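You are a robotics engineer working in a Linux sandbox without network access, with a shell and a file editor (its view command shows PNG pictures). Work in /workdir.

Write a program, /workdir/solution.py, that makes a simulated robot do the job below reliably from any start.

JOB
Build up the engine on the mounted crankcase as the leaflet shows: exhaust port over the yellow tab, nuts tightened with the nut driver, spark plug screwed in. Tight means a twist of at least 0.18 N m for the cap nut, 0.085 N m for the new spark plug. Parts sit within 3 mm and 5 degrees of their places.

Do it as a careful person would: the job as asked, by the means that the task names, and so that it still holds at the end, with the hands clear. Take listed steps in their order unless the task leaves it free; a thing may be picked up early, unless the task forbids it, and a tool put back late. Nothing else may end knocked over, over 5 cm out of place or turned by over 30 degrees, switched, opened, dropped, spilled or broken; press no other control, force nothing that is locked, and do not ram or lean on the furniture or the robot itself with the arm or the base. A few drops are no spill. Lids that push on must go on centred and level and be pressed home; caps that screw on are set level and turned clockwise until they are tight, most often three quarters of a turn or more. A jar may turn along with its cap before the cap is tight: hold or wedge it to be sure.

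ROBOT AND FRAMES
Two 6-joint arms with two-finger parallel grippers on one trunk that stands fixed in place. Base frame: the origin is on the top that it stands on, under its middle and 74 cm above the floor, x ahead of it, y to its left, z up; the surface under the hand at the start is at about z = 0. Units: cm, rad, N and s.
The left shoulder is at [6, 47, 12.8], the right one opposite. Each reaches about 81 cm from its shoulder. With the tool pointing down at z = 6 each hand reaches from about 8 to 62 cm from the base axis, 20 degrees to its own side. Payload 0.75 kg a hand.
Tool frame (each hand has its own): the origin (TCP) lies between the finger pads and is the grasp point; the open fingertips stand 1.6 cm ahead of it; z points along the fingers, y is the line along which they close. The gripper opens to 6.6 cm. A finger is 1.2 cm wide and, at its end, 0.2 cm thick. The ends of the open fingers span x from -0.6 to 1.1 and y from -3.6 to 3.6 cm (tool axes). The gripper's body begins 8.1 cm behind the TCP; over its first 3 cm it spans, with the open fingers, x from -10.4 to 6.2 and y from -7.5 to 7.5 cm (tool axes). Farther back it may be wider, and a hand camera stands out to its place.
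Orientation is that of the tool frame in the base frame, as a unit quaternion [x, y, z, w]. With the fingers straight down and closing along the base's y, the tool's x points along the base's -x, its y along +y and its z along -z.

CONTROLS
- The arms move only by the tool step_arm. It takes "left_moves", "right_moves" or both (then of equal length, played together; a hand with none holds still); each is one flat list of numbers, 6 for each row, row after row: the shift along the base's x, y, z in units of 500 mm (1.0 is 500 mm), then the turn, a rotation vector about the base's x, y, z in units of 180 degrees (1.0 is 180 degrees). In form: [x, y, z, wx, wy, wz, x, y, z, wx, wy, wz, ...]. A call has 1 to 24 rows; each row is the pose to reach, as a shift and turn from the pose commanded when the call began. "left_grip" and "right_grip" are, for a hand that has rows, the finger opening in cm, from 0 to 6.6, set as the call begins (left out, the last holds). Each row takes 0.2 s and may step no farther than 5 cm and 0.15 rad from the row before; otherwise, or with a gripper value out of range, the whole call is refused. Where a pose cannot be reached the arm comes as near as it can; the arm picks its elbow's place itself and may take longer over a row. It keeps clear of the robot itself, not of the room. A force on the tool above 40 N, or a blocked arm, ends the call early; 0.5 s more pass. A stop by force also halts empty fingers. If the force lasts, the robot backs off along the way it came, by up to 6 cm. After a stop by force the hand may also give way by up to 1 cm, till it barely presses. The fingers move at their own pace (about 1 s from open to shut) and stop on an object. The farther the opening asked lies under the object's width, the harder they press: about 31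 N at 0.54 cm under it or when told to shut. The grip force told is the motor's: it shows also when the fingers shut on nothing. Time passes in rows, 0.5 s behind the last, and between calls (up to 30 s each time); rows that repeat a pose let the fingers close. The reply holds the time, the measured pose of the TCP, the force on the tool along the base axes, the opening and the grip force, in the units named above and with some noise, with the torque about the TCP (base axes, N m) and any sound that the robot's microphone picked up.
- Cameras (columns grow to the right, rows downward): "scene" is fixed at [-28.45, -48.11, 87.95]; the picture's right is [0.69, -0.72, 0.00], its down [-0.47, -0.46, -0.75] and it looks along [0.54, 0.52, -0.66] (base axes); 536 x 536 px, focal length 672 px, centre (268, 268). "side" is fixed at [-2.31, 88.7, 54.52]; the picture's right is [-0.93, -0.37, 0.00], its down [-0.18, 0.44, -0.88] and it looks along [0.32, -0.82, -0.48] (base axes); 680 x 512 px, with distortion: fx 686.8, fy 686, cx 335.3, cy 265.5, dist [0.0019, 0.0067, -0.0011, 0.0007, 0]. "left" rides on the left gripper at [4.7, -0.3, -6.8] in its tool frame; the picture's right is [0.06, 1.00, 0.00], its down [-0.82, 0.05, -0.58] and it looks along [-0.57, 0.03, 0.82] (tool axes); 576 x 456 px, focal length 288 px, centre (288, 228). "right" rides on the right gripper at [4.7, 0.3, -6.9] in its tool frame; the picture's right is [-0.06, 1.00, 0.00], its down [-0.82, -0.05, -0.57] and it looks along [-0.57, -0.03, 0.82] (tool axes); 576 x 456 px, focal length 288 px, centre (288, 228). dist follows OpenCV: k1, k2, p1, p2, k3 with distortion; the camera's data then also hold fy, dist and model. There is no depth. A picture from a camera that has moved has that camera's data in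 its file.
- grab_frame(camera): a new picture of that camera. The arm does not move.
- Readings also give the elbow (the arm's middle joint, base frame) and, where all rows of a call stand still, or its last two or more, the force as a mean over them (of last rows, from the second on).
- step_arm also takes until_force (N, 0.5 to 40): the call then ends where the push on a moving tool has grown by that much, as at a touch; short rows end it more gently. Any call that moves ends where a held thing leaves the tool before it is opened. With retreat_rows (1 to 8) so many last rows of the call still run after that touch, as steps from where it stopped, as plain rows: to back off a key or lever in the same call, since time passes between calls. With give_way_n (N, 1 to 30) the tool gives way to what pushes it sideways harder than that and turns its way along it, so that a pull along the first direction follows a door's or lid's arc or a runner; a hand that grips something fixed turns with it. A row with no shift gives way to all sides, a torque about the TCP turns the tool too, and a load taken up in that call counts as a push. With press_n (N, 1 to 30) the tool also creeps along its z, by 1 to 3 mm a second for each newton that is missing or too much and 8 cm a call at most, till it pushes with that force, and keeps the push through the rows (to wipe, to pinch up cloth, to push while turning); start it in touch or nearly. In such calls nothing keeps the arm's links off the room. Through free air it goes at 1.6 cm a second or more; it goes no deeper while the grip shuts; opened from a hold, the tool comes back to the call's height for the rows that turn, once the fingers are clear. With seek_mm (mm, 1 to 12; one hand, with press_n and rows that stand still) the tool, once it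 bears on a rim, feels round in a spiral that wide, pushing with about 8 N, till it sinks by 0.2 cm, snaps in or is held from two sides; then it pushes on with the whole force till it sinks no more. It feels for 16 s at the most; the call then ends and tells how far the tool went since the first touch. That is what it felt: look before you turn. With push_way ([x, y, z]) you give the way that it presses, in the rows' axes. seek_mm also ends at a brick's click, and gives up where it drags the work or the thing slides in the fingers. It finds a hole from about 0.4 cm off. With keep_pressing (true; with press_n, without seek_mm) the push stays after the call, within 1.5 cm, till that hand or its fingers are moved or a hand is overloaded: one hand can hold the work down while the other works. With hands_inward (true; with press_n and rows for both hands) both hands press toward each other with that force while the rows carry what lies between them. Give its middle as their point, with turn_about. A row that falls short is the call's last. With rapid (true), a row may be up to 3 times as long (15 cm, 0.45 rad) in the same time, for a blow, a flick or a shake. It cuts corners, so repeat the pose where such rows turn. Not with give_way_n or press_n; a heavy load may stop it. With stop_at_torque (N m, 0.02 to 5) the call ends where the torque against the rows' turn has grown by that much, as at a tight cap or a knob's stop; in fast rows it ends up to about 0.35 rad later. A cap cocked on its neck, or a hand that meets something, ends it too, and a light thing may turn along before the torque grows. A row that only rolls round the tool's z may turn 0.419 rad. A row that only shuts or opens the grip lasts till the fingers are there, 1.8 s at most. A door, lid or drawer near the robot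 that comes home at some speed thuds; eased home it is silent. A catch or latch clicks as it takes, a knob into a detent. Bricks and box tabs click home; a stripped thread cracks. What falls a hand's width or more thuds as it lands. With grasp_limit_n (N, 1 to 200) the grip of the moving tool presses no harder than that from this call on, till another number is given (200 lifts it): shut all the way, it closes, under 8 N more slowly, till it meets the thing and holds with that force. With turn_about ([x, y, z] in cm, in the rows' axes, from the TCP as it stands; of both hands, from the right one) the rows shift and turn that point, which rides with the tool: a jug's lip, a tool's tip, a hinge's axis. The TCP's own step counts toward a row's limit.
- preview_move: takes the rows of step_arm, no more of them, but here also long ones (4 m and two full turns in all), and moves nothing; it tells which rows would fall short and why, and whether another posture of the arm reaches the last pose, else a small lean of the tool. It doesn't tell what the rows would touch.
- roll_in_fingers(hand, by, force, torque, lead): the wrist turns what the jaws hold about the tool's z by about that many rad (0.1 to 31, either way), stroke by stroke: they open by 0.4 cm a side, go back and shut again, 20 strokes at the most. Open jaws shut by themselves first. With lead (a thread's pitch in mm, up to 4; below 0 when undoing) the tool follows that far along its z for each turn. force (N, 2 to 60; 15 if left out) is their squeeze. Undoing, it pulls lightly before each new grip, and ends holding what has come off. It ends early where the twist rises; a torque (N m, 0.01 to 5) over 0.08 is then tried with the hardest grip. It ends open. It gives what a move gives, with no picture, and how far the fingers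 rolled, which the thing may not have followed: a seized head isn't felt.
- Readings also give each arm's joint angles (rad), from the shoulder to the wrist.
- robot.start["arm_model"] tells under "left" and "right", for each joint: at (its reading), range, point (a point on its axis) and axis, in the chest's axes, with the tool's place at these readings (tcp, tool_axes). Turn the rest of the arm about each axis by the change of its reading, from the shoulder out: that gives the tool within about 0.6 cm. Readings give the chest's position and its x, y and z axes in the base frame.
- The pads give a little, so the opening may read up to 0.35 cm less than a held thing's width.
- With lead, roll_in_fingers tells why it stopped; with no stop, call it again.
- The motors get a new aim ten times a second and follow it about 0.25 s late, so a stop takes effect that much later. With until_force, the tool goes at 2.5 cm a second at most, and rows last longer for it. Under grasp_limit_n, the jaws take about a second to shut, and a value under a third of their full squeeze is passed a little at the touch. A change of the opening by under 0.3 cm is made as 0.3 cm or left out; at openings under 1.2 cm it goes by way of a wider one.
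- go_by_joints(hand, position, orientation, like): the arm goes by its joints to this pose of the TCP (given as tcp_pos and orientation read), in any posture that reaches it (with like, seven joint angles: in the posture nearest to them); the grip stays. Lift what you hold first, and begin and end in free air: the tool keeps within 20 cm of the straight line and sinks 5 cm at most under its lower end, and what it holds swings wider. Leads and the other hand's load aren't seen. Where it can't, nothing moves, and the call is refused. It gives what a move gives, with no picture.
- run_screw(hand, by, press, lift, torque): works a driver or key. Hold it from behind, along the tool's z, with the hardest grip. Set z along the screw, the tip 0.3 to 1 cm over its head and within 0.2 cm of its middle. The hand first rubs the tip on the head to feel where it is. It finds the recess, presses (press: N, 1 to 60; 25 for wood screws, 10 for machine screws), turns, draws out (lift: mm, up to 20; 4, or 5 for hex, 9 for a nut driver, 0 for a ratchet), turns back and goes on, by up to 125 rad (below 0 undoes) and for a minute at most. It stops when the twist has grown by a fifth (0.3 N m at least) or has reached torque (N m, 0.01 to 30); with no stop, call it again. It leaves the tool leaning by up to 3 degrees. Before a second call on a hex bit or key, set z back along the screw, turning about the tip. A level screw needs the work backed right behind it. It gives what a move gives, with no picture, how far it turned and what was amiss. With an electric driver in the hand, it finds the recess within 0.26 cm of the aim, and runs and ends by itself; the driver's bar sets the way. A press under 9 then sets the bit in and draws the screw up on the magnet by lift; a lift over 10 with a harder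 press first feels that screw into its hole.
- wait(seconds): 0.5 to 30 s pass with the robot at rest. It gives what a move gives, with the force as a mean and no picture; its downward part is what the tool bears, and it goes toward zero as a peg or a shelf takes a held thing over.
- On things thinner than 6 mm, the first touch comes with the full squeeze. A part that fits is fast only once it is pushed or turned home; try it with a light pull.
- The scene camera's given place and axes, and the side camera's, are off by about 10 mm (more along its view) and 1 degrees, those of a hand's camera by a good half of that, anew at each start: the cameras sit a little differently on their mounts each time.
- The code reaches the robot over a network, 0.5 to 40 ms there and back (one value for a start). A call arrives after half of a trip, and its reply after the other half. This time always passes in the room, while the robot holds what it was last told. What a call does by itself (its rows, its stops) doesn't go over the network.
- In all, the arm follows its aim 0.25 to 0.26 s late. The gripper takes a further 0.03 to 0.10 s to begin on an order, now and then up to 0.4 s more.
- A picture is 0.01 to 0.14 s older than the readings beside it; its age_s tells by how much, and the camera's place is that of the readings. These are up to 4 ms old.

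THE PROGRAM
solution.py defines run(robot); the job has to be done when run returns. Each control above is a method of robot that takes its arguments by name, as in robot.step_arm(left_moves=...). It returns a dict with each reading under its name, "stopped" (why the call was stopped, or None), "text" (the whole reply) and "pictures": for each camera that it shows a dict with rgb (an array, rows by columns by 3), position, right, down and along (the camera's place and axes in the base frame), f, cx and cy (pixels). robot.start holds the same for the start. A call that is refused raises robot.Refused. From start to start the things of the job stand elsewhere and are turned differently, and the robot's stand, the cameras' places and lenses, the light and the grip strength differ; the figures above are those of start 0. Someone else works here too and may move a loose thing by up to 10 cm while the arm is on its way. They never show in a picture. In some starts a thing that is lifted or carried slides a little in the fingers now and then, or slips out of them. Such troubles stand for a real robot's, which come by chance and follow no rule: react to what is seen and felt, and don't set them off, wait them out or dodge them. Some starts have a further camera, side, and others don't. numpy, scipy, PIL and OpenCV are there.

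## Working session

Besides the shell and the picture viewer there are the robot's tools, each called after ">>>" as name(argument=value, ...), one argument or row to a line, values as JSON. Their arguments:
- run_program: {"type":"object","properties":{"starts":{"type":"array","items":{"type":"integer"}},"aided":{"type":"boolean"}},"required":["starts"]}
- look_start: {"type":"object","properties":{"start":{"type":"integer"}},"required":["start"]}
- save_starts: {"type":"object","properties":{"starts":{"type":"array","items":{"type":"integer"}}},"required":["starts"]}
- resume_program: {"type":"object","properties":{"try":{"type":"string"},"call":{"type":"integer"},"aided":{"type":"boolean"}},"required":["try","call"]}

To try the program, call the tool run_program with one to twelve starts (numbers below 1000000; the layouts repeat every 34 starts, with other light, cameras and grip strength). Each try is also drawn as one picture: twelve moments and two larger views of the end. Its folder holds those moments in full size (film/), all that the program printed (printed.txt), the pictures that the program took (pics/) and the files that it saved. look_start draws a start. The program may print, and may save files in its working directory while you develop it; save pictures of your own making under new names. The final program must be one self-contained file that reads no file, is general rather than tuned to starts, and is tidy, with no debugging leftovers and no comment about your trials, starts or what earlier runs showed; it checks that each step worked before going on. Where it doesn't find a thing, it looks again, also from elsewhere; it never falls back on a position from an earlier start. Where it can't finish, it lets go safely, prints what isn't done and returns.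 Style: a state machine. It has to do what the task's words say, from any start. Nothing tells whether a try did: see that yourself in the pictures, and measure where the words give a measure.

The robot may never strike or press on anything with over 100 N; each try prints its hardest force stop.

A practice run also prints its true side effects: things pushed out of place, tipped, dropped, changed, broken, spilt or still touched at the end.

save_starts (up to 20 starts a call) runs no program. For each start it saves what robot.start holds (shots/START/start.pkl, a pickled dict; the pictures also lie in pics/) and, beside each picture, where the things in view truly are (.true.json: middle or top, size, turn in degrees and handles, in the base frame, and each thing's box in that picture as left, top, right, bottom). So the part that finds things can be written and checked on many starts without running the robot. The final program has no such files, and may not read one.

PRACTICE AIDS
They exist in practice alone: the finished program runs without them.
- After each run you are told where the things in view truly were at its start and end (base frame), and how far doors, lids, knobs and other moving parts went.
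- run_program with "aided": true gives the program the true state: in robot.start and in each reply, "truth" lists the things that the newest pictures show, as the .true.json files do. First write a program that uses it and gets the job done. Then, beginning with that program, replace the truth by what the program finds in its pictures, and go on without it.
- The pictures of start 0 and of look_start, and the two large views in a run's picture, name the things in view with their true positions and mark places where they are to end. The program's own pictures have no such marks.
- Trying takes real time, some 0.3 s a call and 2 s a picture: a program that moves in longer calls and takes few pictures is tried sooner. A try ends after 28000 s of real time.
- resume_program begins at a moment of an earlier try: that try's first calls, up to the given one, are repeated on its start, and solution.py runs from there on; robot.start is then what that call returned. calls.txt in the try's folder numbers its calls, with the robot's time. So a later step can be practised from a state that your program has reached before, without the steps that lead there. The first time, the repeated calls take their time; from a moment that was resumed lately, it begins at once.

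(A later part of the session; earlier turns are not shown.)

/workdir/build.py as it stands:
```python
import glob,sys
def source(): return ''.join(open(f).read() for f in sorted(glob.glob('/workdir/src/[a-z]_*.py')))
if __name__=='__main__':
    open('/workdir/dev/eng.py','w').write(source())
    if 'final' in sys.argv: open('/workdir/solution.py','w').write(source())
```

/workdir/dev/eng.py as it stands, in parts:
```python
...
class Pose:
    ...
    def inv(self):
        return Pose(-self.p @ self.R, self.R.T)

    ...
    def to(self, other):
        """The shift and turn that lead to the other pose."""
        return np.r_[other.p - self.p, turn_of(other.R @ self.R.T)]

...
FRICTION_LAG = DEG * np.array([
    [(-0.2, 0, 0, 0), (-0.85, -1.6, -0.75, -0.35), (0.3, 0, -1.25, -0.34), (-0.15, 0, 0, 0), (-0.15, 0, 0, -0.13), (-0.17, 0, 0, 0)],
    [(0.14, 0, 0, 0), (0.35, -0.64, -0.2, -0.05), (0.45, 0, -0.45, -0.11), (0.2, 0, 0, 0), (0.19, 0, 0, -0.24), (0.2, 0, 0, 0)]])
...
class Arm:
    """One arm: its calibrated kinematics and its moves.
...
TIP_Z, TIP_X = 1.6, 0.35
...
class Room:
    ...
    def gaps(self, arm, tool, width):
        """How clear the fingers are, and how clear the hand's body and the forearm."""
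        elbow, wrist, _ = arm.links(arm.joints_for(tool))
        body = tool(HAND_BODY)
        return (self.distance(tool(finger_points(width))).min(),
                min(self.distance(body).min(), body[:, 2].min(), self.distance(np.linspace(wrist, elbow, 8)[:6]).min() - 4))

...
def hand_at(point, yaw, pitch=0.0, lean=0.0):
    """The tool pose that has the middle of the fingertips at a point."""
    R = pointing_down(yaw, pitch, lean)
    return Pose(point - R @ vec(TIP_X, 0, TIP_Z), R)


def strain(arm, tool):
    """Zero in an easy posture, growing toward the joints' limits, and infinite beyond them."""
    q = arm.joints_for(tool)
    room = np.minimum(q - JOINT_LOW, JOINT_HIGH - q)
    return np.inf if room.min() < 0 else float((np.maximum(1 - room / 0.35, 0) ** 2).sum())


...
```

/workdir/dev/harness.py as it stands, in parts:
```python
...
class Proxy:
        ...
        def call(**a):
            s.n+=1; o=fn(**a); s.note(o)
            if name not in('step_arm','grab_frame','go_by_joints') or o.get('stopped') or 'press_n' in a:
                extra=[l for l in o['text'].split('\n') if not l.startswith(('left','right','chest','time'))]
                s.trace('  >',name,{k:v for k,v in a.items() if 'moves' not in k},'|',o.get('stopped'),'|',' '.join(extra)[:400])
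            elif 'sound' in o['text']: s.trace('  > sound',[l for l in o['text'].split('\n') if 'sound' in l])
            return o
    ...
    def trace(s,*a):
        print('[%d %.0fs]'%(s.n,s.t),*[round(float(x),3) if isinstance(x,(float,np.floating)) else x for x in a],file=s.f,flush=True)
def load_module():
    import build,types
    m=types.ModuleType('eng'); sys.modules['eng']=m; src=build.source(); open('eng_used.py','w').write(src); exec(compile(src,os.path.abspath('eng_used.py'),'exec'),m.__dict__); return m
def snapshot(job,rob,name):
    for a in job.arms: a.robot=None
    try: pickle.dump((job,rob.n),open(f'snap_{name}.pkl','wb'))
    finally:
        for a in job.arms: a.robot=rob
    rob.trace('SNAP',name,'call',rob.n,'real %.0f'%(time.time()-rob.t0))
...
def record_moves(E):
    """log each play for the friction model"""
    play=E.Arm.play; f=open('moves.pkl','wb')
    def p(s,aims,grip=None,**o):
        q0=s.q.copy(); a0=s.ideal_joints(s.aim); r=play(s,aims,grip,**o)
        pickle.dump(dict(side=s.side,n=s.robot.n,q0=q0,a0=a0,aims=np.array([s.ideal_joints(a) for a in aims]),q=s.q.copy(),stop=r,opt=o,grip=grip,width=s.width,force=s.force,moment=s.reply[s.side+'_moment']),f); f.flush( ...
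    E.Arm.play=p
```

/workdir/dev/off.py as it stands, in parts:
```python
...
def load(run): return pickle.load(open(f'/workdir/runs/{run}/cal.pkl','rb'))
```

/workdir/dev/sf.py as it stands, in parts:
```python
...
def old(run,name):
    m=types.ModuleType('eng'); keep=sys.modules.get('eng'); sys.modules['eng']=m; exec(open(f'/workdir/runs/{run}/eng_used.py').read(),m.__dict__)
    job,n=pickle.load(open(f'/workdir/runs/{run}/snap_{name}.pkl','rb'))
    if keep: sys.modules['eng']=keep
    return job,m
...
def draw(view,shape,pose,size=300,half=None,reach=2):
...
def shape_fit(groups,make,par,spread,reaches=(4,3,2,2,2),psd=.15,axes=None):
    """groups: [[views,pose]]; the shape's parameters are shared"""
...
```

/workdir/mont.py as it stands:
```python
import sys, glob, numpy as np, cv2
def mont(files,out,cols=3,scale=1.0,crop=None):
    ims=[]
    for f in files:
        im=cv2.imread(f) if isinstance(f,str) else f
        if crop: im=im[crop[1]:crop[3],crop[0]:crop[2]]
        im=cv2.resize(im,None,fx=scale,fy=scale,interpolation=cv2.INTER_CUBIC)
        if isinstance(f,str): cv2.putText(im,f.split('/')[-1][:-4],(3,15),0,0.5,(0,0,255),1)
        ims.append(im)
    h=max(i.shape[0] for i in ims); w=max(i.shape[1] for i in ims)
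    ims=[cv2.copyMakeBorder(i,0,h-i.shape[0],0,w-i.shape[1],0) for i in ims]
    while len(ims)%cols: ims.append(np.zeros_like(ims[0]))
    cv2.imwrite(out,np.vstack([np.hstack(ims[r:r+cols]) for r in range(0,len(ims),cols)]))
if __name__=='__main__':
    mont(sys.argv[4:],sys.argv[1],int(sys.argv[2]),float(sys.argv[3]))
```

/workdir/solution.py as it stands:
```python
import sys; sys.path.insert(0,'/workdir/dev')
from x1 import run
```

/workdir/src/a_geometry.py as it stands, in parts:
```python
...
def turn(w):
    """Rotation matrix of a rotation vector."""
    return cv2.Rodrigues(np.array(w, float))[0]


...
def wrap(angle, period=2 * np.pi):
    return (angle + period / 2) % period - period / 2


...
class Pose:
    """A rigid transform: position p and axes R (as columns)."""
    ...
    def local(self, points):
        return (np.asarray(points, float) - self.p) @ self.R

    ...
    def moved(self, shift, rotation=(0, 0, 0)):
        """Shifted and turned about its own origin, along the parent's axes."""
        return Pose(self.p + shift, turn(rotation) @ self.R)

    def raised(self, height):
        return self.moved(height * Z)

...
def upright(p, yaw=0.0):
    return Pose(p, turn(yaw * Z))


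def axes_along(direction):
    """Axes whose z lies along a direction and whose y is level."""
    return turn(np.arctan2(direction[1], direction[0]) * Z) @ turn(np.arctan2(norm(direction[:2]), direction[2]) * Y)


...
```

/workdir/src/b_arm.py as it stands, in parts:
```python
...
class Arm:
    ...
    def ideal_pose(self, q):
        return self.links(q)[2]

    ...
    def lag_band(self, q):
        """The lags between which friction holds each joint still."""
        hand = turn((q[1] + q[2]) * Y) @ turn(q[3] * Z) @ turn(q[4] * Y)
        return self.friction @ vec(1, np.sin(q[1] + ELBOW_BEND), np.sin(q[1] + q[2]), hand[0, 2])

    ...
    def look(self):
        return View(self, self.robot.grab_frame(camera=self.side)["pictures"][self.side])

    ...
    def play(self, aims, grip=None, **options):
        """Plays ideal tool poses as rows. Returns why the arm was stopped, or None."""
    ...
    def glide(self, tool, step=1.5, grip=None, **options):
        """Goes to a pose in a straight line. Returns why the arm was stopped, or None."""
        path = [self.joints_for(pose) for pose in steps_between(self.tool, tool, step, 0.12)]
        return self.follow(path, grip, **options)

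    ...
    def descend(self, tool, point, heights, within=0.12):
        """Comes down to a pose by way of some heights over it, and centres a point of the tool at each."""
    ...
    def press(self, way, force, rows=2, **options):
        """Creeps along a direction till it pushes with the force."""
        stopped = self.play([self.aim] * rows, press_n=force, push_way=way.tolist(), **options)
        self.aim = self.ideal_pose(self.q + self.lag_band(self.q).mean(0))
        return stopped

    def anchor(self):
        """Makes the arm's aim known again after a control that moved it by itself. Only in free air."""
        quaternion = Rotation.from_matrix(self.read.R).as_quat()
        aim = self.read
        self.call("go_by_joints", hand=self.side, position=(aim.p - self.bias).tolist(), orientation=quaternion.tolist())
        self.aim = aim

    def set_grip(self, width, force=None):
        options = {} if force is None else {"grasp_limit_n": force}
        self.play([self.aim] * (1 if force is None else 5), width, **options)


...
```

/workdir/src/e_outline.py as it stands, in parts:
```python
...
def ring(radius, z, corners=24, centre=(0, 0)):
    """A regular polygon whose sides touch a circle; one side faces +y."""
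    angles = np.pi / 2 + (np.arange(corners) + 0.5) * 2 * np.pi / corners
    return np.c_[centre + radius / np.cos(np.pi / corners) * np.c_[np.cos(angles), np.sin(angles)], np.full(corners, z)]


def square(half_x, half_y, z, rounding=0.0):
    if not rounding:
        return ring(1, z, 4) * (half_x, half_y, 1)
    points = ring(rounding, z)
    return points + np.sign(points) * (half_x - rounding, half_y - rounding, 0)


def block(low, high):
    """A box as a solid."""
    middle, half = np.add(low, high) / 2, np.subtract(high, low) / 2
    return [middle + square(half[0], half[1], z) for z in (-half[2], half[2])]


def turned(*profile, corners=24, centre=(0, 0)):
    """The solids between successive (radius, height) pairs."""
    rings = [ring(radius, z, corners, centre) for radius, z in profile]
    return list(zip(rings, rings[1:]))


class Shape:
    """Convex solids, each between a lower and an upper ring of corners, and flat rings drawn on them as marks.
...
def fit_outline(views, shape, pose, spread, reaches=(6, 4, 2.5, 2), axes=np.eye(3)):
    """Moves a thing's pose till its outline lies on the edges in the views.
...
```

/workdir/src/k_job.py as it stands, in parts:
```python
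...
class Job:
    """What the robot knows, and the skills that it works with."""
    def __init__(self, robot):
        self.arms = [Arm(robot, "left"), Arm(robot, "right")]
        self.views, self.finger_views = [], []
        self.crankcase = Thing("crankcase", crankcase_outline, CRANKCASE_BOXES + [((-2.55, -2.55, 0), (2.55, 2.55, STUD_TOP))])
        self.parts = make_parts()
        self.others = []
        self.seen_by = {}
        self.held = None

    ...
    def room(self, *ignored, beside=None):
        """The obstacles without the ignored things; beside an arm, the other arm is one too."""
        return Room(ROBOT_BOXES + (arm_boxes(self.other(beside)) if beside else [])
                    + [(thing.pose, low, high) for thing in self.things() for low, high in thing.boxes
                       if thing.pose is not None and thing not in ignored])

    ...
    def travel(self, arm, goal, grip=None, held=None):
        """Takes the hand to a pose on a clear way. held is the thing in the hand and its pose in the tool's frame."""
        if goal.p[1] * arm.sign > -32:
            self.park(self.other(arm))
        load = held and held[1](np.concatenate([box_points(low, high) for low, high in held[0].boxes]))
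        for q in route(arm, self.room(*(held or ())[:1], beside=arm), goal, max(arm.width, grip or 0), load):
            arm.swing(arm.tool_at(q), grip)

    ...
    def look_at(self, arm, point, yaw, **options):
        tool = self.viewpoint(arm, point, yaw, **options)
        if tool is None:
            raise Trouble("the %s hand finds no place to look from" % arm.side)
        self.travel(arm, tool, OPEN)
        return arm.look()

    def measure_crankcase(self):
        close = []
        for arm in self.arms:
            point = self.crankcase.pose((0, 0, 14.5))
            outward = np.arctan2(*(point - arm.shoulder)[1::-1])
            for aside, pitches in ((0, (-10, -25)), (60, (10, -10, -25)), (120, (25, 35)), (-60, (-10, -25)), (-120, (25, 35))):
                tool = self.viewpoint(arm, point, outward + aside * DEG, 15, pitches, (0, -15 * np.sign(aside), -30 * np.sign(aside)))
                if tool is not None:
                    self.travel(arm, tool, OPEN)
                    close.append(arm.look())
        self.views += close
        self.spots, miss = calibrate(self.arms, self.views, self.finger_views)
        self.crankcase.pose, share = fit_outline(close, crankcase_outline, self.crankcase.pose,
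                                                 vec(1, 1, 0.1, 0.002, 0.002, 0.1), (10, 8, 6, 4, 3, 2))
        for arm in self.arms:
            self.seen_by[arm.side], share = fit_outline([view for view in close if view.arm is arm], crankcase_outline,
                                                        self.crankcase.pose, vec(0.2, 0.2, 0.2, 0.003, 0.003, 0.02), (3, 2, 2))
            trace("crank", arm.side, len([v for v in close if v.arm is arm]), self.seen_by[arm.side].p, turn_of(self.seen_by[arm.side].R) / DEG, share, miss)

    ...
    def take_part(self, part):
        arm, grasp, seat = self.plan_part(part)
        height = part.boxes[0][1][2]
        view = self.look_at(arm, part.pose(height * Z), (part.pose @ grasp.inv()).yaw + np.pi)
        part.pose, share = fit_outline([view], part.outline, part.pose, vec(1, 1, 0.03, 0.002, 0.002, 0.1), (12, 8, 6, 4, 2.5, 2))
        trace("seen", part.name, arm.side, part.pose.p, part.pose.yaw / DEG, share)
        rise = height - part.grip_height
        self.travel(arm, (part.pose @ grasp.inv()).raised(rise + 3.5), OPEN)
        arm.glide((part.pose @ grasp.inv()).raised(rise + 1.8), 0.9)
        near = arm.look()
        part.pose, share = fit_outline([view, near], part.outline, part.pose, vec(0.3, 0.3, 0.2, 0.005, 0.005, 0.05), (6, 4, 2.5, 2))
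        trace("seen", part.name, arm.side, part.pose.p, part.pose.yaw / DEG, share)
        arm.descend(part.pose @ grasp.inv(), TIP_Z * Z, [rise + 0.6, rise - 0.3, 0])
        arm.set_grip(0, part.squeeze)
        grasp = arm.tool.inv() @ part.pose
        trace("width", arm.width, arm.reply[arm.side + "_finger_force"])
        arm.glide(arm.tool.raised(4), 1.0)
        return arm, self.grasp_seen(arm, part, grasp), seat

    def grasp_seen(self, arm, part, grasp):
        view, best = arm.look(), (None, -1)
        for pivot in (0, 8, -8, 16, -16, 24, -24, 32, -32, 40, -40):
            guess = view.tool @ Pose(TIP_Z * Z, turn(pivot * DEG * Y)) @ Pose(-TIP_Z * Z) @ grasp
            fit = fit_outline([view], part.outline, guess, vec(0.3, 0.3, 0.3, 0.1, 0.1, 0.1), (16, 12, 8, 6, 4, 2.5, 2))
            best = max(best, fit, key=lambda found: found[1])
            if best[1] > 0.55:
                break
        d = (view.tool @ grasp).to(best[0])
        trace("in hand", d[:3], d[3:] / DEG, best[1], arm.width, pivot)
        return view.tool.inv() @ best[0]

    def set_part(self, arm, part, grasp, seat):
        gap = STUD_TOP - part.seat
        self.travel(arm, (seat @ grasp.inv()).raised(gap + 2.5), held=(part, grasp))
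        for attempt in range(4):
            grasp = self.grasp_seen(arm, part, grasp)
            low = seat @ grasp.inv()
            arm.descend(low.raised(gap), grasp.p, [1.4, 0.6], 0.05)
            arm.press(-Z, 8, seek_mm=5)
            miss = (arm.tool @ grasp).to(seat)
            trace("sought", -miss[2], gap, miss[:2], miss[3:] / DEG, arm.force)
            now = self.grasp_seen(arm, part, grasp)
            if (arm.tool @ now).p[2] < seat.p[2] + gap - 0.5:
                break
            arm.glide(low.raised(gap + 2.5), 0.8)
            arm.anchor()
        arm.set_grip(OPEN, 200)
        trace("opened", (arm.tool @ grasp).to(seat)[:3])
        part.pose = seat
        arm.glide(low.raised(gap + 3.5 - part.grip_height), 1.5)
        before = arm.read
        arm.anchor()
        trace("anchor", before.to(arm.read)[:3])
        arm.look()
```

View /workdir/view/m.png

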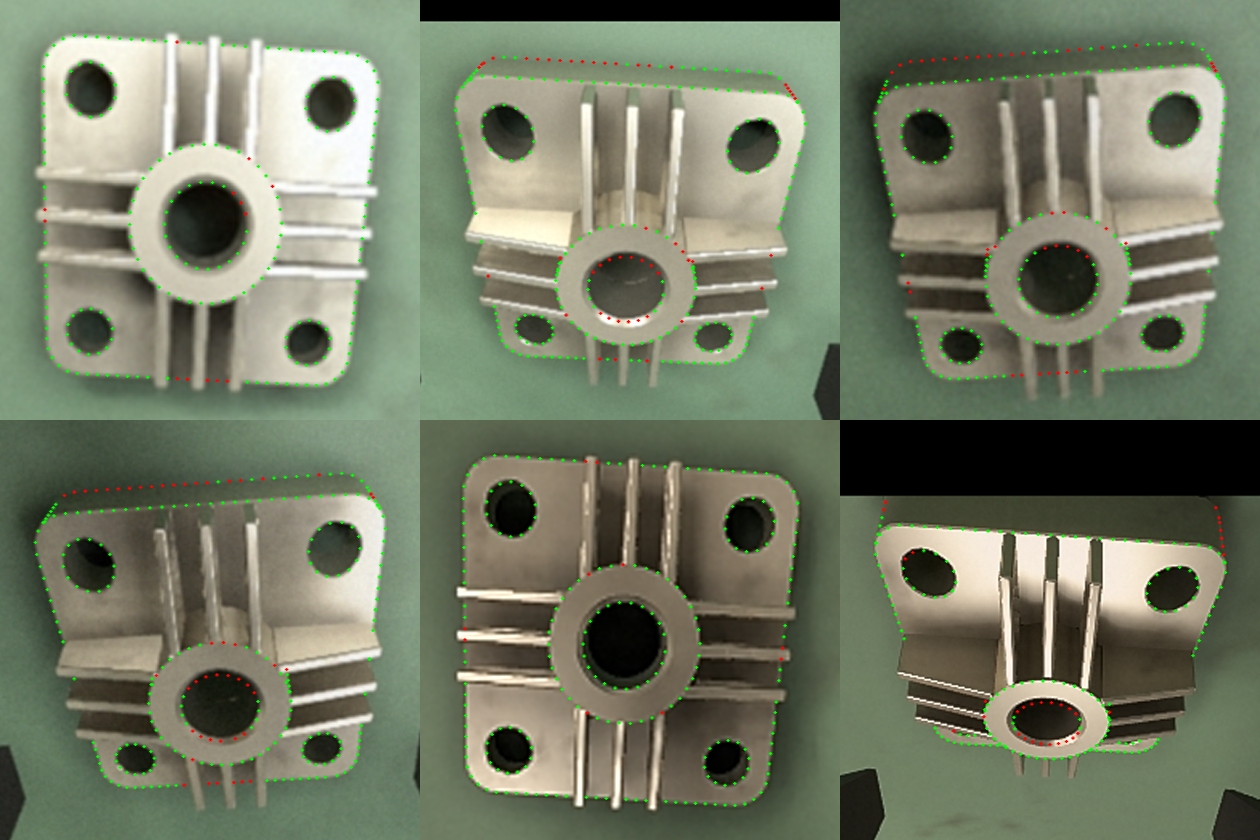

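```bash
cd /workdir/dev; cat > t33.py <<'E'
from sf import *
def nut(af=.65,h=1.15,r=.5,r2=.4,top=1.5):
    return Shape(turned((af,0),(af,h),corners=6)+turned((r,h),(r2,top)),gap=.08)
def plug(tr=.68,t1=1.15,wr=.92,w1=1.4,af=.95,h1=2.45,ir=.6,i1=3.9,ir2=.52,i2=5.05,cr=.3,top=5.8,z0=0):
    return Shape(turned((tr,z0),(tr,t1))+turned((wr,t1),(wr,w1))+turned((af,w1),(af,h1),corners=6)+turned((ir,h1),(ir2,i2))+turned((cr,i2),(cr,top)),gap=.12)
def driver(sr=.95,s1=2.2,s2=2.7,r=.4,h0=5.7,h1=6.1,af=1.3,h2=13.3,top=13.8,a0=1.0,a1=1.0):
    return Shape(turned((sr,0),(sr,s1),(r,s2),(r,h0))+turned((a0,h0),(af,h1),(af,h2),(a1,top),corners=6),mute=[block((-3.6,-3.6,-1.6),(3.6,3.6,2.2))],gap=.2)
GN=[];GP=[];GD=[]
for run in ('011_start1','011_start10','011_start13'):
    job,m=old(run,'close')
    for th,L in job.close.items():
        if 'cap' in th.name:
            if run=='011_start1' and th.pose.p[1]>-26 and th.pose.p[1]<-25: side=(L,th.pose); continue
            f=max((fit_outline(L,nut(),th.pose.moved((dx,dy,0),(0,0,a)),vec(.3,.3,.03,0,0,.2),(8,5,3,2)) for a in(0,.52) for dx in(-.3,0,.3) for dy in(-.3,0,.3)),key=lambda f:f.count)
            print(th.pose.to(f.pose),f.share); GN.append([L,f.pose])
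        elif 'plug' in th.name:
            f=max((fit_outline(L,plug(),Pose(th.pose.p+(dx,dy,.95),axes_along(th.pose.R@d)@turn(Z*np.pi/2))@Pose((0,0,-2.9)),vec(.3,.3,.1,.1,.1,.2),(12,8,5,3,2)) for d in(X,-X,Y,-Y) for dx in(-.3,.3) for dy in(-.3,.3)),key=lambda f:f.count)
            print('plug',th.pose.local(f.pose((0,0,2.9))),th.pose.R.T@f.pose.R,f.share); GP.append([L,f.pose])
        else:
            f=max((fit_outline(L,driver(),th.pose.moved((0,0,0),(0,0,a)),vec(.3,.3,.03,.03,.03,.2),(12,8,5,3,2)) for a in(0,.52)),key=lambda f:f.count)
            print('driver',th.pose.to(f.pose),f.share); GD.append([L,f.pose])
S=shape_fit(GN,nut,dict(af=.65,h=1.15,r=.5,r2=.4,top=1.5),vec(.3,.3,.02,0,0,.1))
mont([draw(v,S,g[1],215) for g in GN[:6] for v in g[0]],'/workdir/view/m.png',6,1)
S=shape_fit(GP,plug,dict(tr=.68,t1=1.15,wr=.92,w1=1.4,af=.95,h1=2.45,ir=.6,ir2=.52,i2=5.05,cr=.3,top=5.8),vec(.3,.3,.3,.1,.1,.1))
print([(g[1].p[2],g[1].R[2]) for g in GP])
a=[draw(v,S,g[1],320) for g in GP for v in g[0]][:4]
S=shape_fit(GD,driver,dict(sr=.95,s1=2.2,s2=2.7,r=.4,h0=5.7,h1=6.1,af=1.3,h2=13.3,top=13.8,a0=1.0,a1=1.0),vec(.3,.3,.02,.03,.03,.1),(6,4,3,2,2,2),.3)
print([(g[1].p[2],g[1].tilt/DEG) for g in GD])
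mont(a+[draw(v,S,g[1],320) for g in GD for v in g[0]][:8],'/workdir/view/m2.png',4,1)
E
python3 t33.py
```

```text
[-0.36 -0.11 -0.01  0.   -0.    0.55] 0.33251169323921204
[-0.16 -0.17  0.05 -0.    0.    0.01] 0.689178466796875
[-0.3  -0.33  0.06  0.   -0.    0.01] 0.5712124109268188
plug [-0.12  0.42  1.  ] [[ 1.    0.   -0.01]
 [-0.01  0.   -1.  ]
 [-0.    1.    0.  ]] 0.6402005553245544
driver [-0.66 -0.24  0.    0.    0.04 -0.17] 0.2996615767478943
[-0.16 -0.15  0.    0.   -0.    0.  ] 0.6900476217269897
[-0.14 -0.21  0.05  0.   -0.    0.01] 0.6536580324172974
[-0.15 -0.19 -0.03  0.   -0.    0.01] 0.6469736695289612
[-0.2  -0.18  0.06 -0.    0.   -0.  ] 0.7622949481010437
plug [ 0.24 -0.05  0.97] [[ 1.   -0.   -0.01]
 [-0.01 -0.01 -1.  ]
 [ 0.    1.   -0.01]] 0.6700271368026733
driver [-0.25 -0.19 -0.07  0.   -0.    0.02] 0.6953178644180298
[-0.08  0.24  0.03  0.    0.   -0.04] 0.5383914709091187
[-0.05  0.24  0.01  0.   -0.   -0.  ] 0.5531831383705139
[-0.05  0.2   0.01 -0.    0.    0.96] 0.5757896304130554
[-0.06  0.21  0.04  0.   -0.    0.04] 0.6007287502288818
plug [-0.09  0.22  0.91] [[ 1.   -0.   -0.  ]
 [-0.   -0.01 -1.  ]
 [ 0.    1.   -0.01]] 0.7302456498146057
driver [ 0.01  0.19 -0.13  0.   -0.    0.  ] 0.6242697834968567
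share 0.62 {'af': 0.645, 'h': 1.165, 'r': 0.46, 'r2': 0.396, 'top': 1.44}
share 0.77 {'tr': 0.647, 't1': 1.084, 'wr': 0.93, 'w1': 1.303, 'af': 0.954, 'h1': 2.382, 'ir': 0.641, 'ir2': 0.547, 'i2': 4.904, 'cr': 0.273, 'top': 5.659}
[(np.float64(1.0219320970158057), array([ 0.  ,  1.  , -0.01])), (np.float64(0.9850616981759176), array([ 0.,  1., -0.])), (np.float64(0.9332210771405873), array([-0.01,  1.  ,  0.  ]))]
share 0.85 {'sr': 1.078, 's1': 2.461, 's2': 2.822, 'r': 0.391, 'h0': 5.949, 'h1': 6.682, 'af': 1.289, 'h2': 13.266, 'top': 13.772, 'a0': 0.704, 'a1': 1.044}
[(np.float64(1.568927764275661), np.float64(0.0530346475392294)), (np.float64(1.5479637364626009), np.float64(0.10899121724413843)), (np.float64(1.4865862170316058), np.float64(0.1297047487486347))]
```

View /workdir/view/m.png

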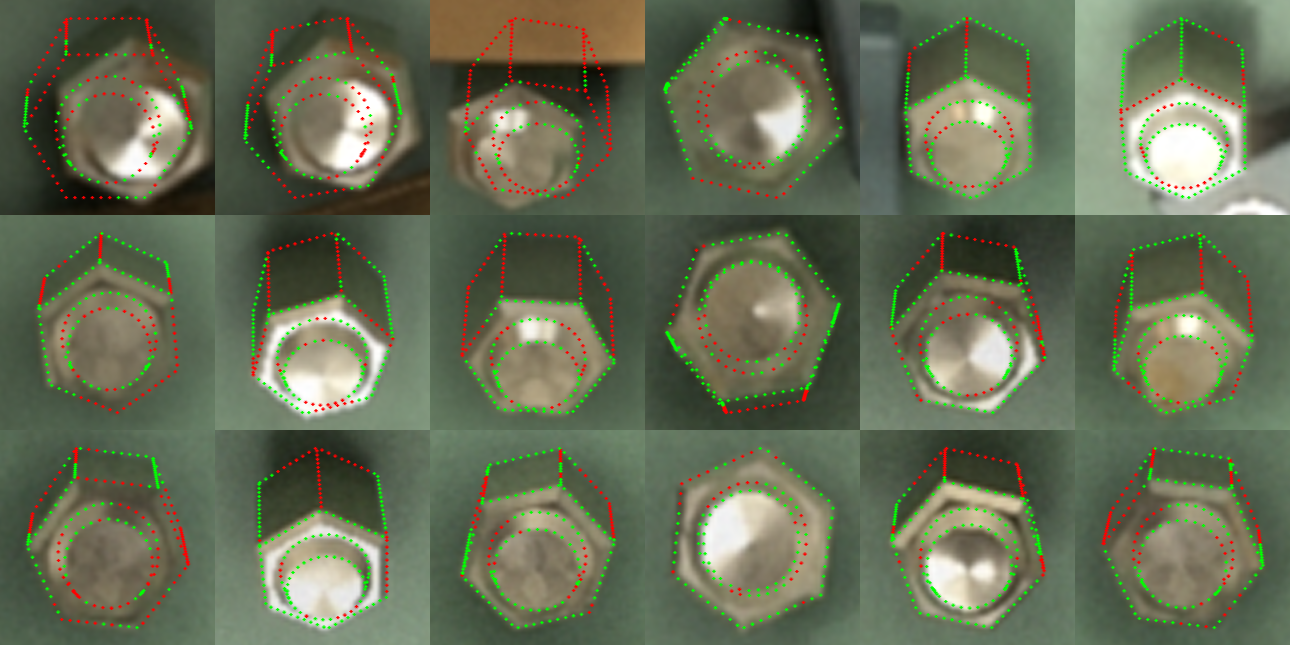

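View /workdir/view/m2.png

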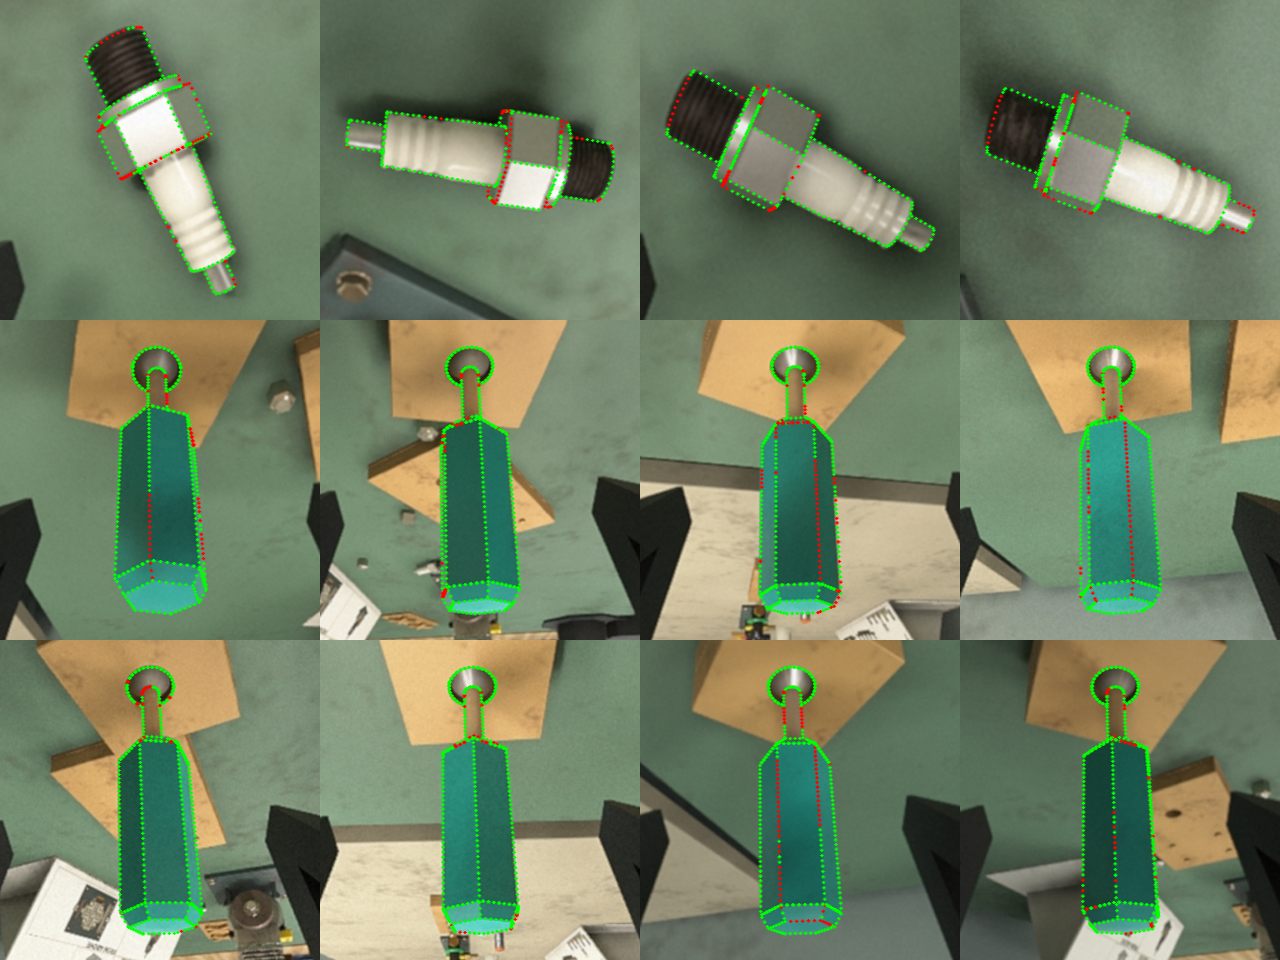

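```bash
cd /workdir; cat > src/f_things.py <<'E'


# ----------------------------------------------------------------------------- the things of the job
# Each thing's frame has its origin in the middle of its underside and z along its axis.

PLATE_TOP, DECK, PISTON_TOP, STUD_TOP = 0.8, 9.8, 12.5, 17.6
GASKET, BARREL, HEAD_PLATE, HEAD, NUT, PLUG, DRIVER = 0.15, 5.4, 1.22, 2.62, 1.45, 5.68, 13.8
BARREL_SEAT = DECK + GASKET
HEAD_SEAT = BARREL_SEAT + BARREL + GASKET
NUT_SEAT, PLUG_SEAT = HEAD_SEAT + HEAD_PLATE, HEAD_SEAT + HEAD
STUDS = 2.15 * np.array([(1, 1), (-1, -1), (-1, 1), (1, -1)])
CRANKCASE_BOXES = [((-5.8, -7, 0), (5.8, 7, PLATE_TOP)), ((-3.9, -3.1, 0), (3.9, 3.1, 7.5)), ((-3, -3, 0), (3, 3, DECK)),
                   ((-4.7, -1.5, 8), (-3, 1.5, 9.6)), ((-4.1, 3, 1.5), (4.1, 6.6, 9.1)), ((-0.6, 6, 4.5), (0.6, 8.2, 5.7)),
                   ((-2.7, -5.9, 2.4), (2.7, -3, 7.8)), ((-0.9, -7.6, 4.2), (0.9, -5, 6))]
STUD_BOXES = [((x - 0.35, y - 0.35, DECK), (x + 0.35, y + 0.35, STUD_TOP)) for x, y in STUDS]


def flange(half, z, bore):
    return [square(half, half, z, 0.6), ring(bore, z)] + [ring(0.435, z, centre=stud) for stud in STUDS]


def head_fins():
    fins = []
    for k, y in itertools.product(range(4), (-0.72, 0, 0.72)):
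        low, high = block((1.0, y - 0.07, HEAD_PLATE - 0.1), (2.95, y + 0.07, HEAD - 0.05))
        high[high[:, 0] > 2, 2] -= 0.35
        fins.append([upright((0, 0, 0), k * np.pi / 2)(rim) for rim in (low, high)])
    return fins


SHAPES = {
    "crankcase": Shape([rod for stud in STUDS for rod in turned((0.345, DECK), (0.335, STUD_TOP), centre=stud)],
                       [square(3, 3, DECK, 0.6), ring(2.0, PISTON_TOP), square(5.75, 7, PLATE_TOP)],
                       [block(np.add(low, 0.2), np.subtract(high, 0.2)) for low, high in CRANKCASE_BOXES[1:]]
                       + turned((1.95, DECK), (1.95, PISTON_TOP)), 0.28),
    "base gasket": Shape(marks=flange(2.95, GASKET, 2.14), gap=0.2),
    "head gasket": Shape(marks=flange(2.95, GASKET, 2.04), gap=0.2),
    "barrel": Shape(marks=flange(3.0, BARREL, 2.04), mute=[block((-2.7, -2.7, 0), (2.7, 2.7, BARREL))], gap=0.2),
    "head": Shape([(square(3, 3, 0, 0.62), square(3, 3, HEAD_PLATE, 0.62))] + turned((1.3, HEAD_PLATE - 0.1), (1.3, HEAD)),
                  [ring(0.74, HEAD)] + flange(3, HEAD_PLATE, 1)[2:], head_fins(), 0.2),
    "cap nut": Shape(turned((0.65, 0), (0.65, 1.16), corners=6) + turned((0.47, 1.16), (0.4, NUT)), [ring(0.35, 0)], gap=0.08),
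    "spark plug": Shape(turned((0.65, 0), (0.65, 1.09)) + turned((0.93, 1.09), (0.93, 1.3))
                        + turned((0.95, 1.3), (0.95, 2.38), corners=6) + turned((0.64, 2.38), (0.55, 4.9))
                        + turned((0.27, 4.9), (0.27, PLUG)), gap=0.12),
    "nut driver": Shape(turned((0.95, 0), (0.95, 2.4), (0.39, 2.85), (0.39, 6))
                        + turned((0.7, 6), (1.29, 6.7), (1.29, 13.3), (1.04, DRIVER), corners=6), gap=0.2)}


class Thing:
    """Something on the table: its boxes for the planner, and where it is."""

    def __init__(self, name, boxes):
        self.name, self.boxes, self.pose = name, boxes, None

    @property
    def shape(self):
        return SHAPES[self.name]


class Part(Thing):
    """A square part that goes over the four studs."""

    def __init__(self, name, boxes, seat, grip_height, width, squeeze, turns):
        super().__init__(name, boxes)
        self.seat, self.grip_height, self.width, self.squeeze, self.turns = seat, grip_height, width, squeeze, turns


def make_parts():
    """The parts in the leaflet's order. The barrel's exhaust port is on its -x side, like the crankcase's tab."""
    sheet = [((-2.95, -2.95, 0), (2.95, 2.95, GASKET))]
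    return [Part("base gasket", sheet, DECK, -0.45, 5.9, 14, 4),
            Part("barrel", [((-3, -3, 0), (3, 3, BARREL)), ((-4.1, -1.4, 0.5), (-3, 1.4, 3))], BARREL_SEAT, 3.2, 6.0, 200, 1),
            Part("head gasket", sheet, HEAD_SEAT - GASKET, -0.45, 5.9, 14, 4),
            Part("head", [((-3, -3, 0), (3, 3, HEAD_PLATE)), ((-3, -0.8, 0), (3, 0.8, HEAD)), ((-0.8, -3, 0), (0.8, 3, HEAD))],
                 HEAD_SEAT, 0.6, 6.0, 200, 4)]
E
python3 - <<'E'
import re
p='/workdir/src/k_job.py'; s=open(p).read()
s=s.replace('''Thing("crankcase", crankcase_outline, CRANKCASE_BOXES + [((-2.55, -2.55, 0), (2.55, 2.55, STUD_TOP))])''','''Thing("crankcase", CRANKCASE_BOXES + STUD_BOXES + [((-2, -2, 0), (2, 2, PISTON_TOP))])''')
s=s.replace('crankcase_outline','self.crankcase.shape').replace('part.outline','part.shape')
s=re.sub(r'share = fit_outline','share, _ = fit_outline',s)
s=s.replace("height = part.boxes[0][1][2]","height = max(high[2] for _, high in part.boxes)")
i=s.index('    def grasp_seen('); j=s.index('    def set_part(')
s=s[:i]+'''    def grasp_seen(self, arm, part, grasp):
        view, best = arm.look(), None
        for pivot in (0, 8, -8, 16, -16, 24, -24, 32, -32, 40, -40):
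            guess = view.tool @ Pose(TIP_Z * Z, turn(pivot * DEG * Y)) @ Pose(-TIP_Z * Z) @ grasp
            fit = fit_outline([view], part.shape, guess, vec(0.3, 0.2, 0.3, 0.02, 0.1, 0.03), (16, 12, 8, 6, 4, 2.5, 2), view.tool.R)
            if best is None or fit.share * fit.count > 1.1 * best.share * best.count:
                best = fit
            if best.share > 0.55:
                break
        trace("in hand", (view.tool @ grasp).to(best.pose)[:3], (view.tool @ grasp).to(best.pose)[3:] / DEG, best.share, arm.width, pivot)
        return view.tool.inv() @ best.pose

'''+s[j:]
open(p,'w').write(s)
E
cat > dev/x2.py <<'E'
"""nut physics"""
from harness import *
import types
def transfer(E,robot,run,name):
    m=types.ModuleType('eng'); sys.modules['eng']=m; exec(open(f'/workdir/runs/{run}/eng_used.py').read(),m.__dict__)
    old,n=pickle.load(open(f'/workdir/runs/{run}/snap_{name}.pkl','rb')); sys.modules['eng']=E
    rob=Proxy(robot,n); P=lambda p:E.Pose(p.p,p.R); job=E.Job.__new__(E.Job); job.arms=[]
    for o in old.arms:
        a=E.Arm.__new__(E.Arm); a.__dict__.update({k:(P(v) if isinstance(v,m.Pose) else v) for k,v in o.__dict__.items()}); a.robot=rob; a.friction=E.FRICTION_LAG.copy(); job.arms.append(a)
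    job.views=[]; job.finger_views=[]; job.parts=E.make_parts(); job.others=[]
    job.crankcase=E.Thing('crankcase',E.CRANKCASE_BOXES+E.STUD_BOXES); job.crankcase.pose=P(old.crankcase.pose); job.seen_by={k:P(v) for k,v in old.seen_by.items()}
    for p,o in zip(job.parts,old.parts): p.pose=P(o.pose)
    for o in old.others:
        t=E.Thing({'new spark plug':'spark plug','teal nut driver':'nut driver'}.get(o.name,o.name),o.boxes); t.pose=P(o.pose); job.others.append(t)
    return job,rob
def tr(rob,key):
    return [(t['centre'],t['yaw'],t['foot_top_z']) for t in rob.last_truth if key in t['name'] and t['centre'][2]>12]
def pick_nut(E,job,rob,arm,nut,pitch=0):
    vec,DEG,Z=E.vec,E.DEG,E.Z
    out=np.arctan2(*(nut.pose.p-arm.shoulder)[1::-1])
    v=job.look_at(arm,nut.pose((0,0,.7)),out,distance=12)
    f=max((E.fit_outline([v],nut.shape,nut.pose.moved((dx,dy,0)),vec(.3,.3,.03,0,0,.2),(8,5,3,2)) for dx in(-.6,-.3,0,.3,.6) for dy in(-.6,-.3,0,.3,.6)),key=lambda f:f.count)
    nut.pose=f.pose; rob.trace('nut',f.pose.p,f.share); room=job.room(nut)
    c=[]
    for k in range(6):
        tool=E.hand_at(nut.pose((0,0,.45)),nut.pose.yaw+k*np.pi/3,pitch*DEG); g=room.gaps(arm,tool,3.0)
        if g[0]>.3 and g[1]>1: c.append((E.strain(arm,tool)+abs(E.wrap(nut.pose.yaw+k*np.pi/3-out)),tool))
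    tool=min(c,key=lambda x:x[0])[1]; grasp=tool.inv()@nut.pose
    job.travel(arm,tool.raised(3),3.0); v2=arm.look()
    f=E.fit_outline([v,v2],nut.shape,nut.pose,vec(.2,.2,.1,0,0,.1),(6,4,3,2)); nut.pose=f.pose; rob.trace('nut',f.pose.p,f.share)
    arm.descend(nut.pose@grasp.inv(),E.vec(E.TIP_X,0,E.TIP_Z),[1.2,.4,0],.1)
    arm.set_grip(0,200); rob.trace('width',arm.width); grasp=arm.tool.inv()@nut.pose
    arm.glide(arm.tool.raised(4),1.0)
    return job.grasp_seen(arm,nut,grasp)
def over_stud(E,job,rob,arm,nut,grasp,k,aside=0):
    vec,DEG,Z=E.vec,E.DEG,E.Z
    top=job.seen_by[arm.side](np.r_[E.STUDS[k],E.STUD_TOP]); out=np.arctan2(*(top-arm.shoulder)[1::-1])
    c=[]
    for a in np.arange(0,360,5)*DEG:
        tool=E.upright(top,a)@grasp.inv(); c.append((abs(E.wrap(tool.yaw+np.pi-out-aside*DEG)),tool))
    tool=min(c,key=lambda x:x[0])[1]; seat=tool@grasp
    job.travel(arm,tool.raised(2.5),held=(nut,grasp)); grasp=job.grasp_seen(arm,nut,grasp)
    arm.descend(seat@grasp.inv(),grasp.p,[1.3,.5],.05)
    return seat,grasp
def run(robot):
    E=load_module(); job,rob=transfer(E,robot,'011_start10','close'); E.trace=rob.trace; record_moves(E)
    vec,DEG,Z=E.vec,E.DEG,E.Z; arm=job.arms[1]
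    nuts=[t for t in job.others if t.name=='cap nut']
    for k,nut in zip((1,3),nuts):
        grasp=pick_nut(E,job,rob,arm,nut); seat,grasp=over_stud(E,job,rob,arm,nut,grasp,k)
        snapshot(job,rob,f'over{k}')
        def where(tag):
            m=seat.to(arm.tool@grasp); rob.trace(tag,m[:3],m[3:]/DEG,'F',arm.force,'M',arm.reply['right_moment'],'w',arm.width)
        def see(tag):
            arm.look(); rob.trace(tag,'truth',tr(rob,'cap nut'))
        arm.press(-Z,4); where('pressed'); see('pressed')
        arm.press(-Z,5,seek_mm=3); where('sought'); see('sought')
        if k==1:
            for i in range(12):
                o=arm.call('roll_in_fingers',hand='right',by=3.0,force=15,torque=.06,lead=1.0); where('rolled'); see('rolled')
                if 'twist' in o['text'] or 'tight' in o['text']: break
        else:
            for i in range(10):
                arm.play([arm.aim.moved((0,0,0),(0,0,-.25))],press_n=4,push_way=[0,0,-1],stop_at_torque=.1); where('turned')
                if i%3==2: see('turned')
            o=arm.call('roll_in_fingers',hand='right',by=31.0,force=15,torque=.06,lead=1.0); where('rolled'); see('rolled')
        arm.aim=arm.ideal_pose(arm.q+arm.lag_band(arm.q).mean(0)); arm.set_grip(2.4)
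        arm.glide(arm.tool.raised(4),1.0); arm.anchor(); see('left'); nut.pose=seat.raised(-.8)
        snapshot(job,rob,f'nut{k}')
E
echo 'import sys; sys.path.insert(0,"/workdir/dev")
from x2 import run' > solution.py; python3 build.py; grep SNAP runs/011_start10/log.txt; tail -3 runs/011_start10/calls.txt
```

```text
[46 68s] SNAP survey call 46 real 135
[68 116s] SNAP crank call 68 real 236
[81 156s] SNAP took0 call 81 real 299
[99 186s] SNAP set0 call 99 real 369
[111 202s] SNAP took1 call 111 real 398
[127 230s] SNAP set1 call 127 real 485
[139 247s] SNAP took2 call 139 real 515
[151 276s] SNAP set2 call 151 real 663
[166 297s] SNAP took3 call 166 real 701
[184 321s] SNAP set3 call 184 real 759
[251 444s] SNAP close call 251 real 965
249 442.8 s step_arm
250 444.3 s step_arm
251 444.3 s grab_frame
```

```bash
cd /workdir; sed -i "s/'011_start10','close'/'011_start10','set3'/" dev/x2.py
```

```text
(no output)
```

>>> resume_program(
  try="011_start10",
  call=184,
  aided=true,
)

```text
start 10: the program crashed; ended at 328 s after 4 calls; force stops 0; side effects: none; picture: runs/012_start10/film.png
truly, at the start (base frame, cm): green base gasket middle [41.0, 25.4, 1.6], turned -92.0 degrees; finned cylinder barrel middle [39.6, -16.8, 2.7], turned -148.0 degrees; copper head gasket middle [40.6, 15.8, 1.6], turned -92.0 degrees; cylinder head middle [24.6, 8.3, 1.3], turned -30.0 degrees; cap nut middle [22.1, -3.9, 0.7], turned 30.0 degrees; cap nut middle [44.4, -4.7, 0.7], turned 8.0 degrees; cap nut middle [40.9, -0.8, 0.7], turned -168.0 degrees; cap nut middle [37.7, -40.4, 2.3], turned 168.0 degrees; new spark plug middle [21.7, -16.9, 1.0], turned -122.0 degrees; gasket rest middle [40.8, 20.6, 0.8], turned -92.0 degrees; peg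 board middle [38.4, -35.3, 1.0], turned -89.0 degrees; engine leaflet middle [59.7, -6.8, 13.3], turned -83.0 degrees; teal nut driver middle [33.9, -50.1, 8.5], turned -87.0 degrees
truly, at the end (base frame, cm): green base gasket middle [32.0, -8.0, 9.9], turned -90.0 degrees; finned cylinder barrel middle [31.4, -8.0, 12.7], turned -91.0 degrees; copper head gasket middle [31.9, -7.9, 15.4], turned -90.0 degrees; cylinder head middle [32.0, -8.0, 16.8], turned -1.0 degrees; cap nut middle [22.1, -3.9, 0.7], turned 30.0 degrees; cap nut middle [44.4, -4.7, 0.7], turned 8.0 degrees; cap nut middle [40.9, -0.8, 0.7], turned -168.0 degrees; cap nut middle [37.7, -40.4, 2.3], turned 168.0 degrees; new spark plug middle [21.7, -16.9, 1.0], turned -122.0 degrees; gasket rest middle [40.7, 20.6, 0.8], turned -92.0 degrees; engine leaflet middle [59.7, -6.8, 13.3], turned -83.0 degrees; peg board middle [38.4, -35.3, 1.0], turned -89.0 degrees
Traceback (most recent call last):
  File "/workdir/dev/x2.py", line 50, in run
    grasp=pick_nut(E,job,rob,arm,nut); seat,grasp=over_stud(E,job,rob,arm,nut,grasp,k)
  File "/workdir/dev/x2.py", line 28, in pick_nut
    tool=min(c,key=lambda x:x[0])[1]; grasp=tool.inv()@nut.pose
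         ~~~^^^^^^^^^^^^^^^^^^^^^
ValueError: min() iterable argument is empty
```

```bash
cd /workdir; cat runs/012*/log.txt | cut -c1-420
```

```text
[188 328s] nut [21.94 -4.06 -0.01] 0.636
```

```bash
cd /workdir; python3 - <<'E'
p='dev/x2.py'; s=open(p).read()
s=s.replace("""    for k in range(6):
        tool=E.hand_at""","""    for k,pitch in E.itertools.product(range(6),pitches):
        tool=E.hand_at""").replace("nut,pitch=0)","nut,pitches=(0,-12,-24,-36))").replace("c.append((E.strain(arm,tool)+","c.append((abs(pitch)+E.strain(arm,tool)+")
s=s.replace("zip((1,3),nuts)","zip((1,3),(nuts[3],nuts[0]))").replace("rob.trace('nut',f.pose.p,f.share); room","rob.trace('nut',f.pose.p,f.share,[n.pose.p for n in job.others if n.name=='cap nut']); room")
s=s.replace("nuts=[t for t in job.others if t.name=='cap nut']","nuts=sorted([t for t in job.others if t.name=='cap nut'],key=lambda t:t.pose.p[0]-100*(t.pose.p[1]>-30))")
s=s.replace("arm.play([arm.aim.moved((0,0,0),(0,0,-.25))],press_n=4,push_way=[0,0,-1],stop_at_torque=.1)","c=(arm.tool@grasp).p; arm.play([E.Pose(c,E.turn(-.125*j*Z))@E.Pose(-c)@arm.aim for j in(1,2)],press_n=4,push_way=[0,0,-1],stop_at_torque=.1)").replace("range(10):","range(6):")
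s=s.replace("o=arm.call('roll_in_fingers',hand='right',by=31.0,force=15,torque=.06,lead=1.0); where('rolled'); see('rolled')","")
s=s.replace("seat,grasp=over_stud(E,job,rob,arm,nut,grasp,k)","seat,grasp=over_stud(E,job,rob,arm,nut,grasp,k,45)")
open(p,'w').write(s)
E
```

```text
(no output)
```

>>> resume_program(
  try="011_start10",
  call=184,
  aided=true,
)

```text
start 10: the program crashed; ended at 326 s after 3 calls; force stops 0; side effects: none; picture: runs/013_start10/film.png
truly, at the start (base frame, cm): green base gasket middle [41.0, 25.4, 1.6], turned -92.0 degrees; finned cylinder barrel middle [39.6, -16.8, 2.7], turned -148.0 degrees; copper head gasket middle [40.6, 15.8, 1.6], turned -92.0 degrees; cylinder head middle [24.6, 8.3, 1.3], turned -30.0 degrees; cap nut middle [22.1, -3.9, 0.7], turned 30.0 degrees; cap nut middle [44.4, -4.7, 0.7], turned 8.0 degrees; cap nut middle [40.9, -0.8, 0.7], turned -168.0 degrees; cap nut middle [37.7, -40.4, 2.3], turned 168.0 degrees; new spark plug middle [21.7, -16.9, 1.0], turned -122.0 degrees; gasket rest middle [40.8, 20.6, 0.8], turned -92.0 degrees; peg board middle [38.4, -35.3, 1.0], turned -89.0 degrees; engine leaflet middle [59.7, -6.8, 13.3], turned -83.0 degrees; teal nut driver middle [33.9, -50.1, 8.5], turned -87.0 degrees
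truly, at the end (base frame, cm): green base gasket middle [32.0, -8.0, 9.9], turned -90.0 degrees; finned cylinder barrel middle [31.4, -8.0, 12.7], turned -91.0 degrees; copper head gasket middle [31.9, -7.9, 15.4], turned -90.0 degrees; cylinder head middle [32.0, -8.0, 16.8], turned -1.0 degrees; cap nut middle [22.1, -3.9, 0.7], turned 30.0 degrees; cap nut middle [44.4, -4.7, 0.7], turned 8.0 degrees; cap nut middle [40.9, -0.8, 0.7], turned -168.0 degrees; cap nut middle [37.7, -40.4, 2.3], turned 168.0 degrees; new spark plug middle [21.7, -16.9, 1.0], turned -122.0 degrees; peg board middle [38.4, -35.3, 1.0], turned -89.0 degrees; teal nut driver middle [33.9, -50.1, 8.5], turned -87.0 degrees; nut driver stand middle [33.9, -50.1, 2.0], turned -87.0 degrees; engine leaflet middle [59.7, -6.8, 13.3], turned -83.0 degrees
Traceback (most recent call last):
  File "/workdir/dev/x2.py", line 50, in run
    grasp=pick_nut(E,job,rob,arm,nut); seat,grasp=over_stud(E,job,rob,arm,nut,grasp,k,45)
  File "/workdir/dev/x2.py", line 28, in pick_nut
    tool=min(c,key=lambda x:x[0])[1]; grasp=tool.inv()@nut.pose
         ~~~^^^^^^^^^^^^^^^^^^^^^
ValueError: min() iterable argument is empty
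```

```bash
cd /workdir; cat runs/013*/log.txt | cut -c1-420
```

```text
[187 326s] nut [ 38.26 -40.18   1.6 ] 0.496 [array([22.1, -3.9,  0. ]), array([44.4, -4.7,  0. ]), array([40.9, -0.8,  0. ]), array([ 38.26, -40.18,   1.6 ])]
```

```bash
cd /workdir; python3 - <<'E'
p='dev/x2.py'; s=open(p).read()
s=s.replace("t.pose=P(o.pose); job.others.append(t)","t.pose=P(o.pose).moved((-.18,-.18,0)); job.others.append(t)\n        if 'peg' in o.name: t.boxes=[((-8.5,-5,0),(8.5,5,1.6))]")
s=s.replace("for dx in(-.6,-.3,0,.3,.6) for dy in(-.6,-.3,0,.3,.6)","for dx in(-.15,0,.15) for dy in(-.15,0,.15)").replace("vec(.3,.3,.03,0,0,.2),(8,5,3,2)","vec(.2,.2,.03,0,0,.1),(5,3,2)")
open(p,'w').write(s)
E
```

```text
(no output)
```

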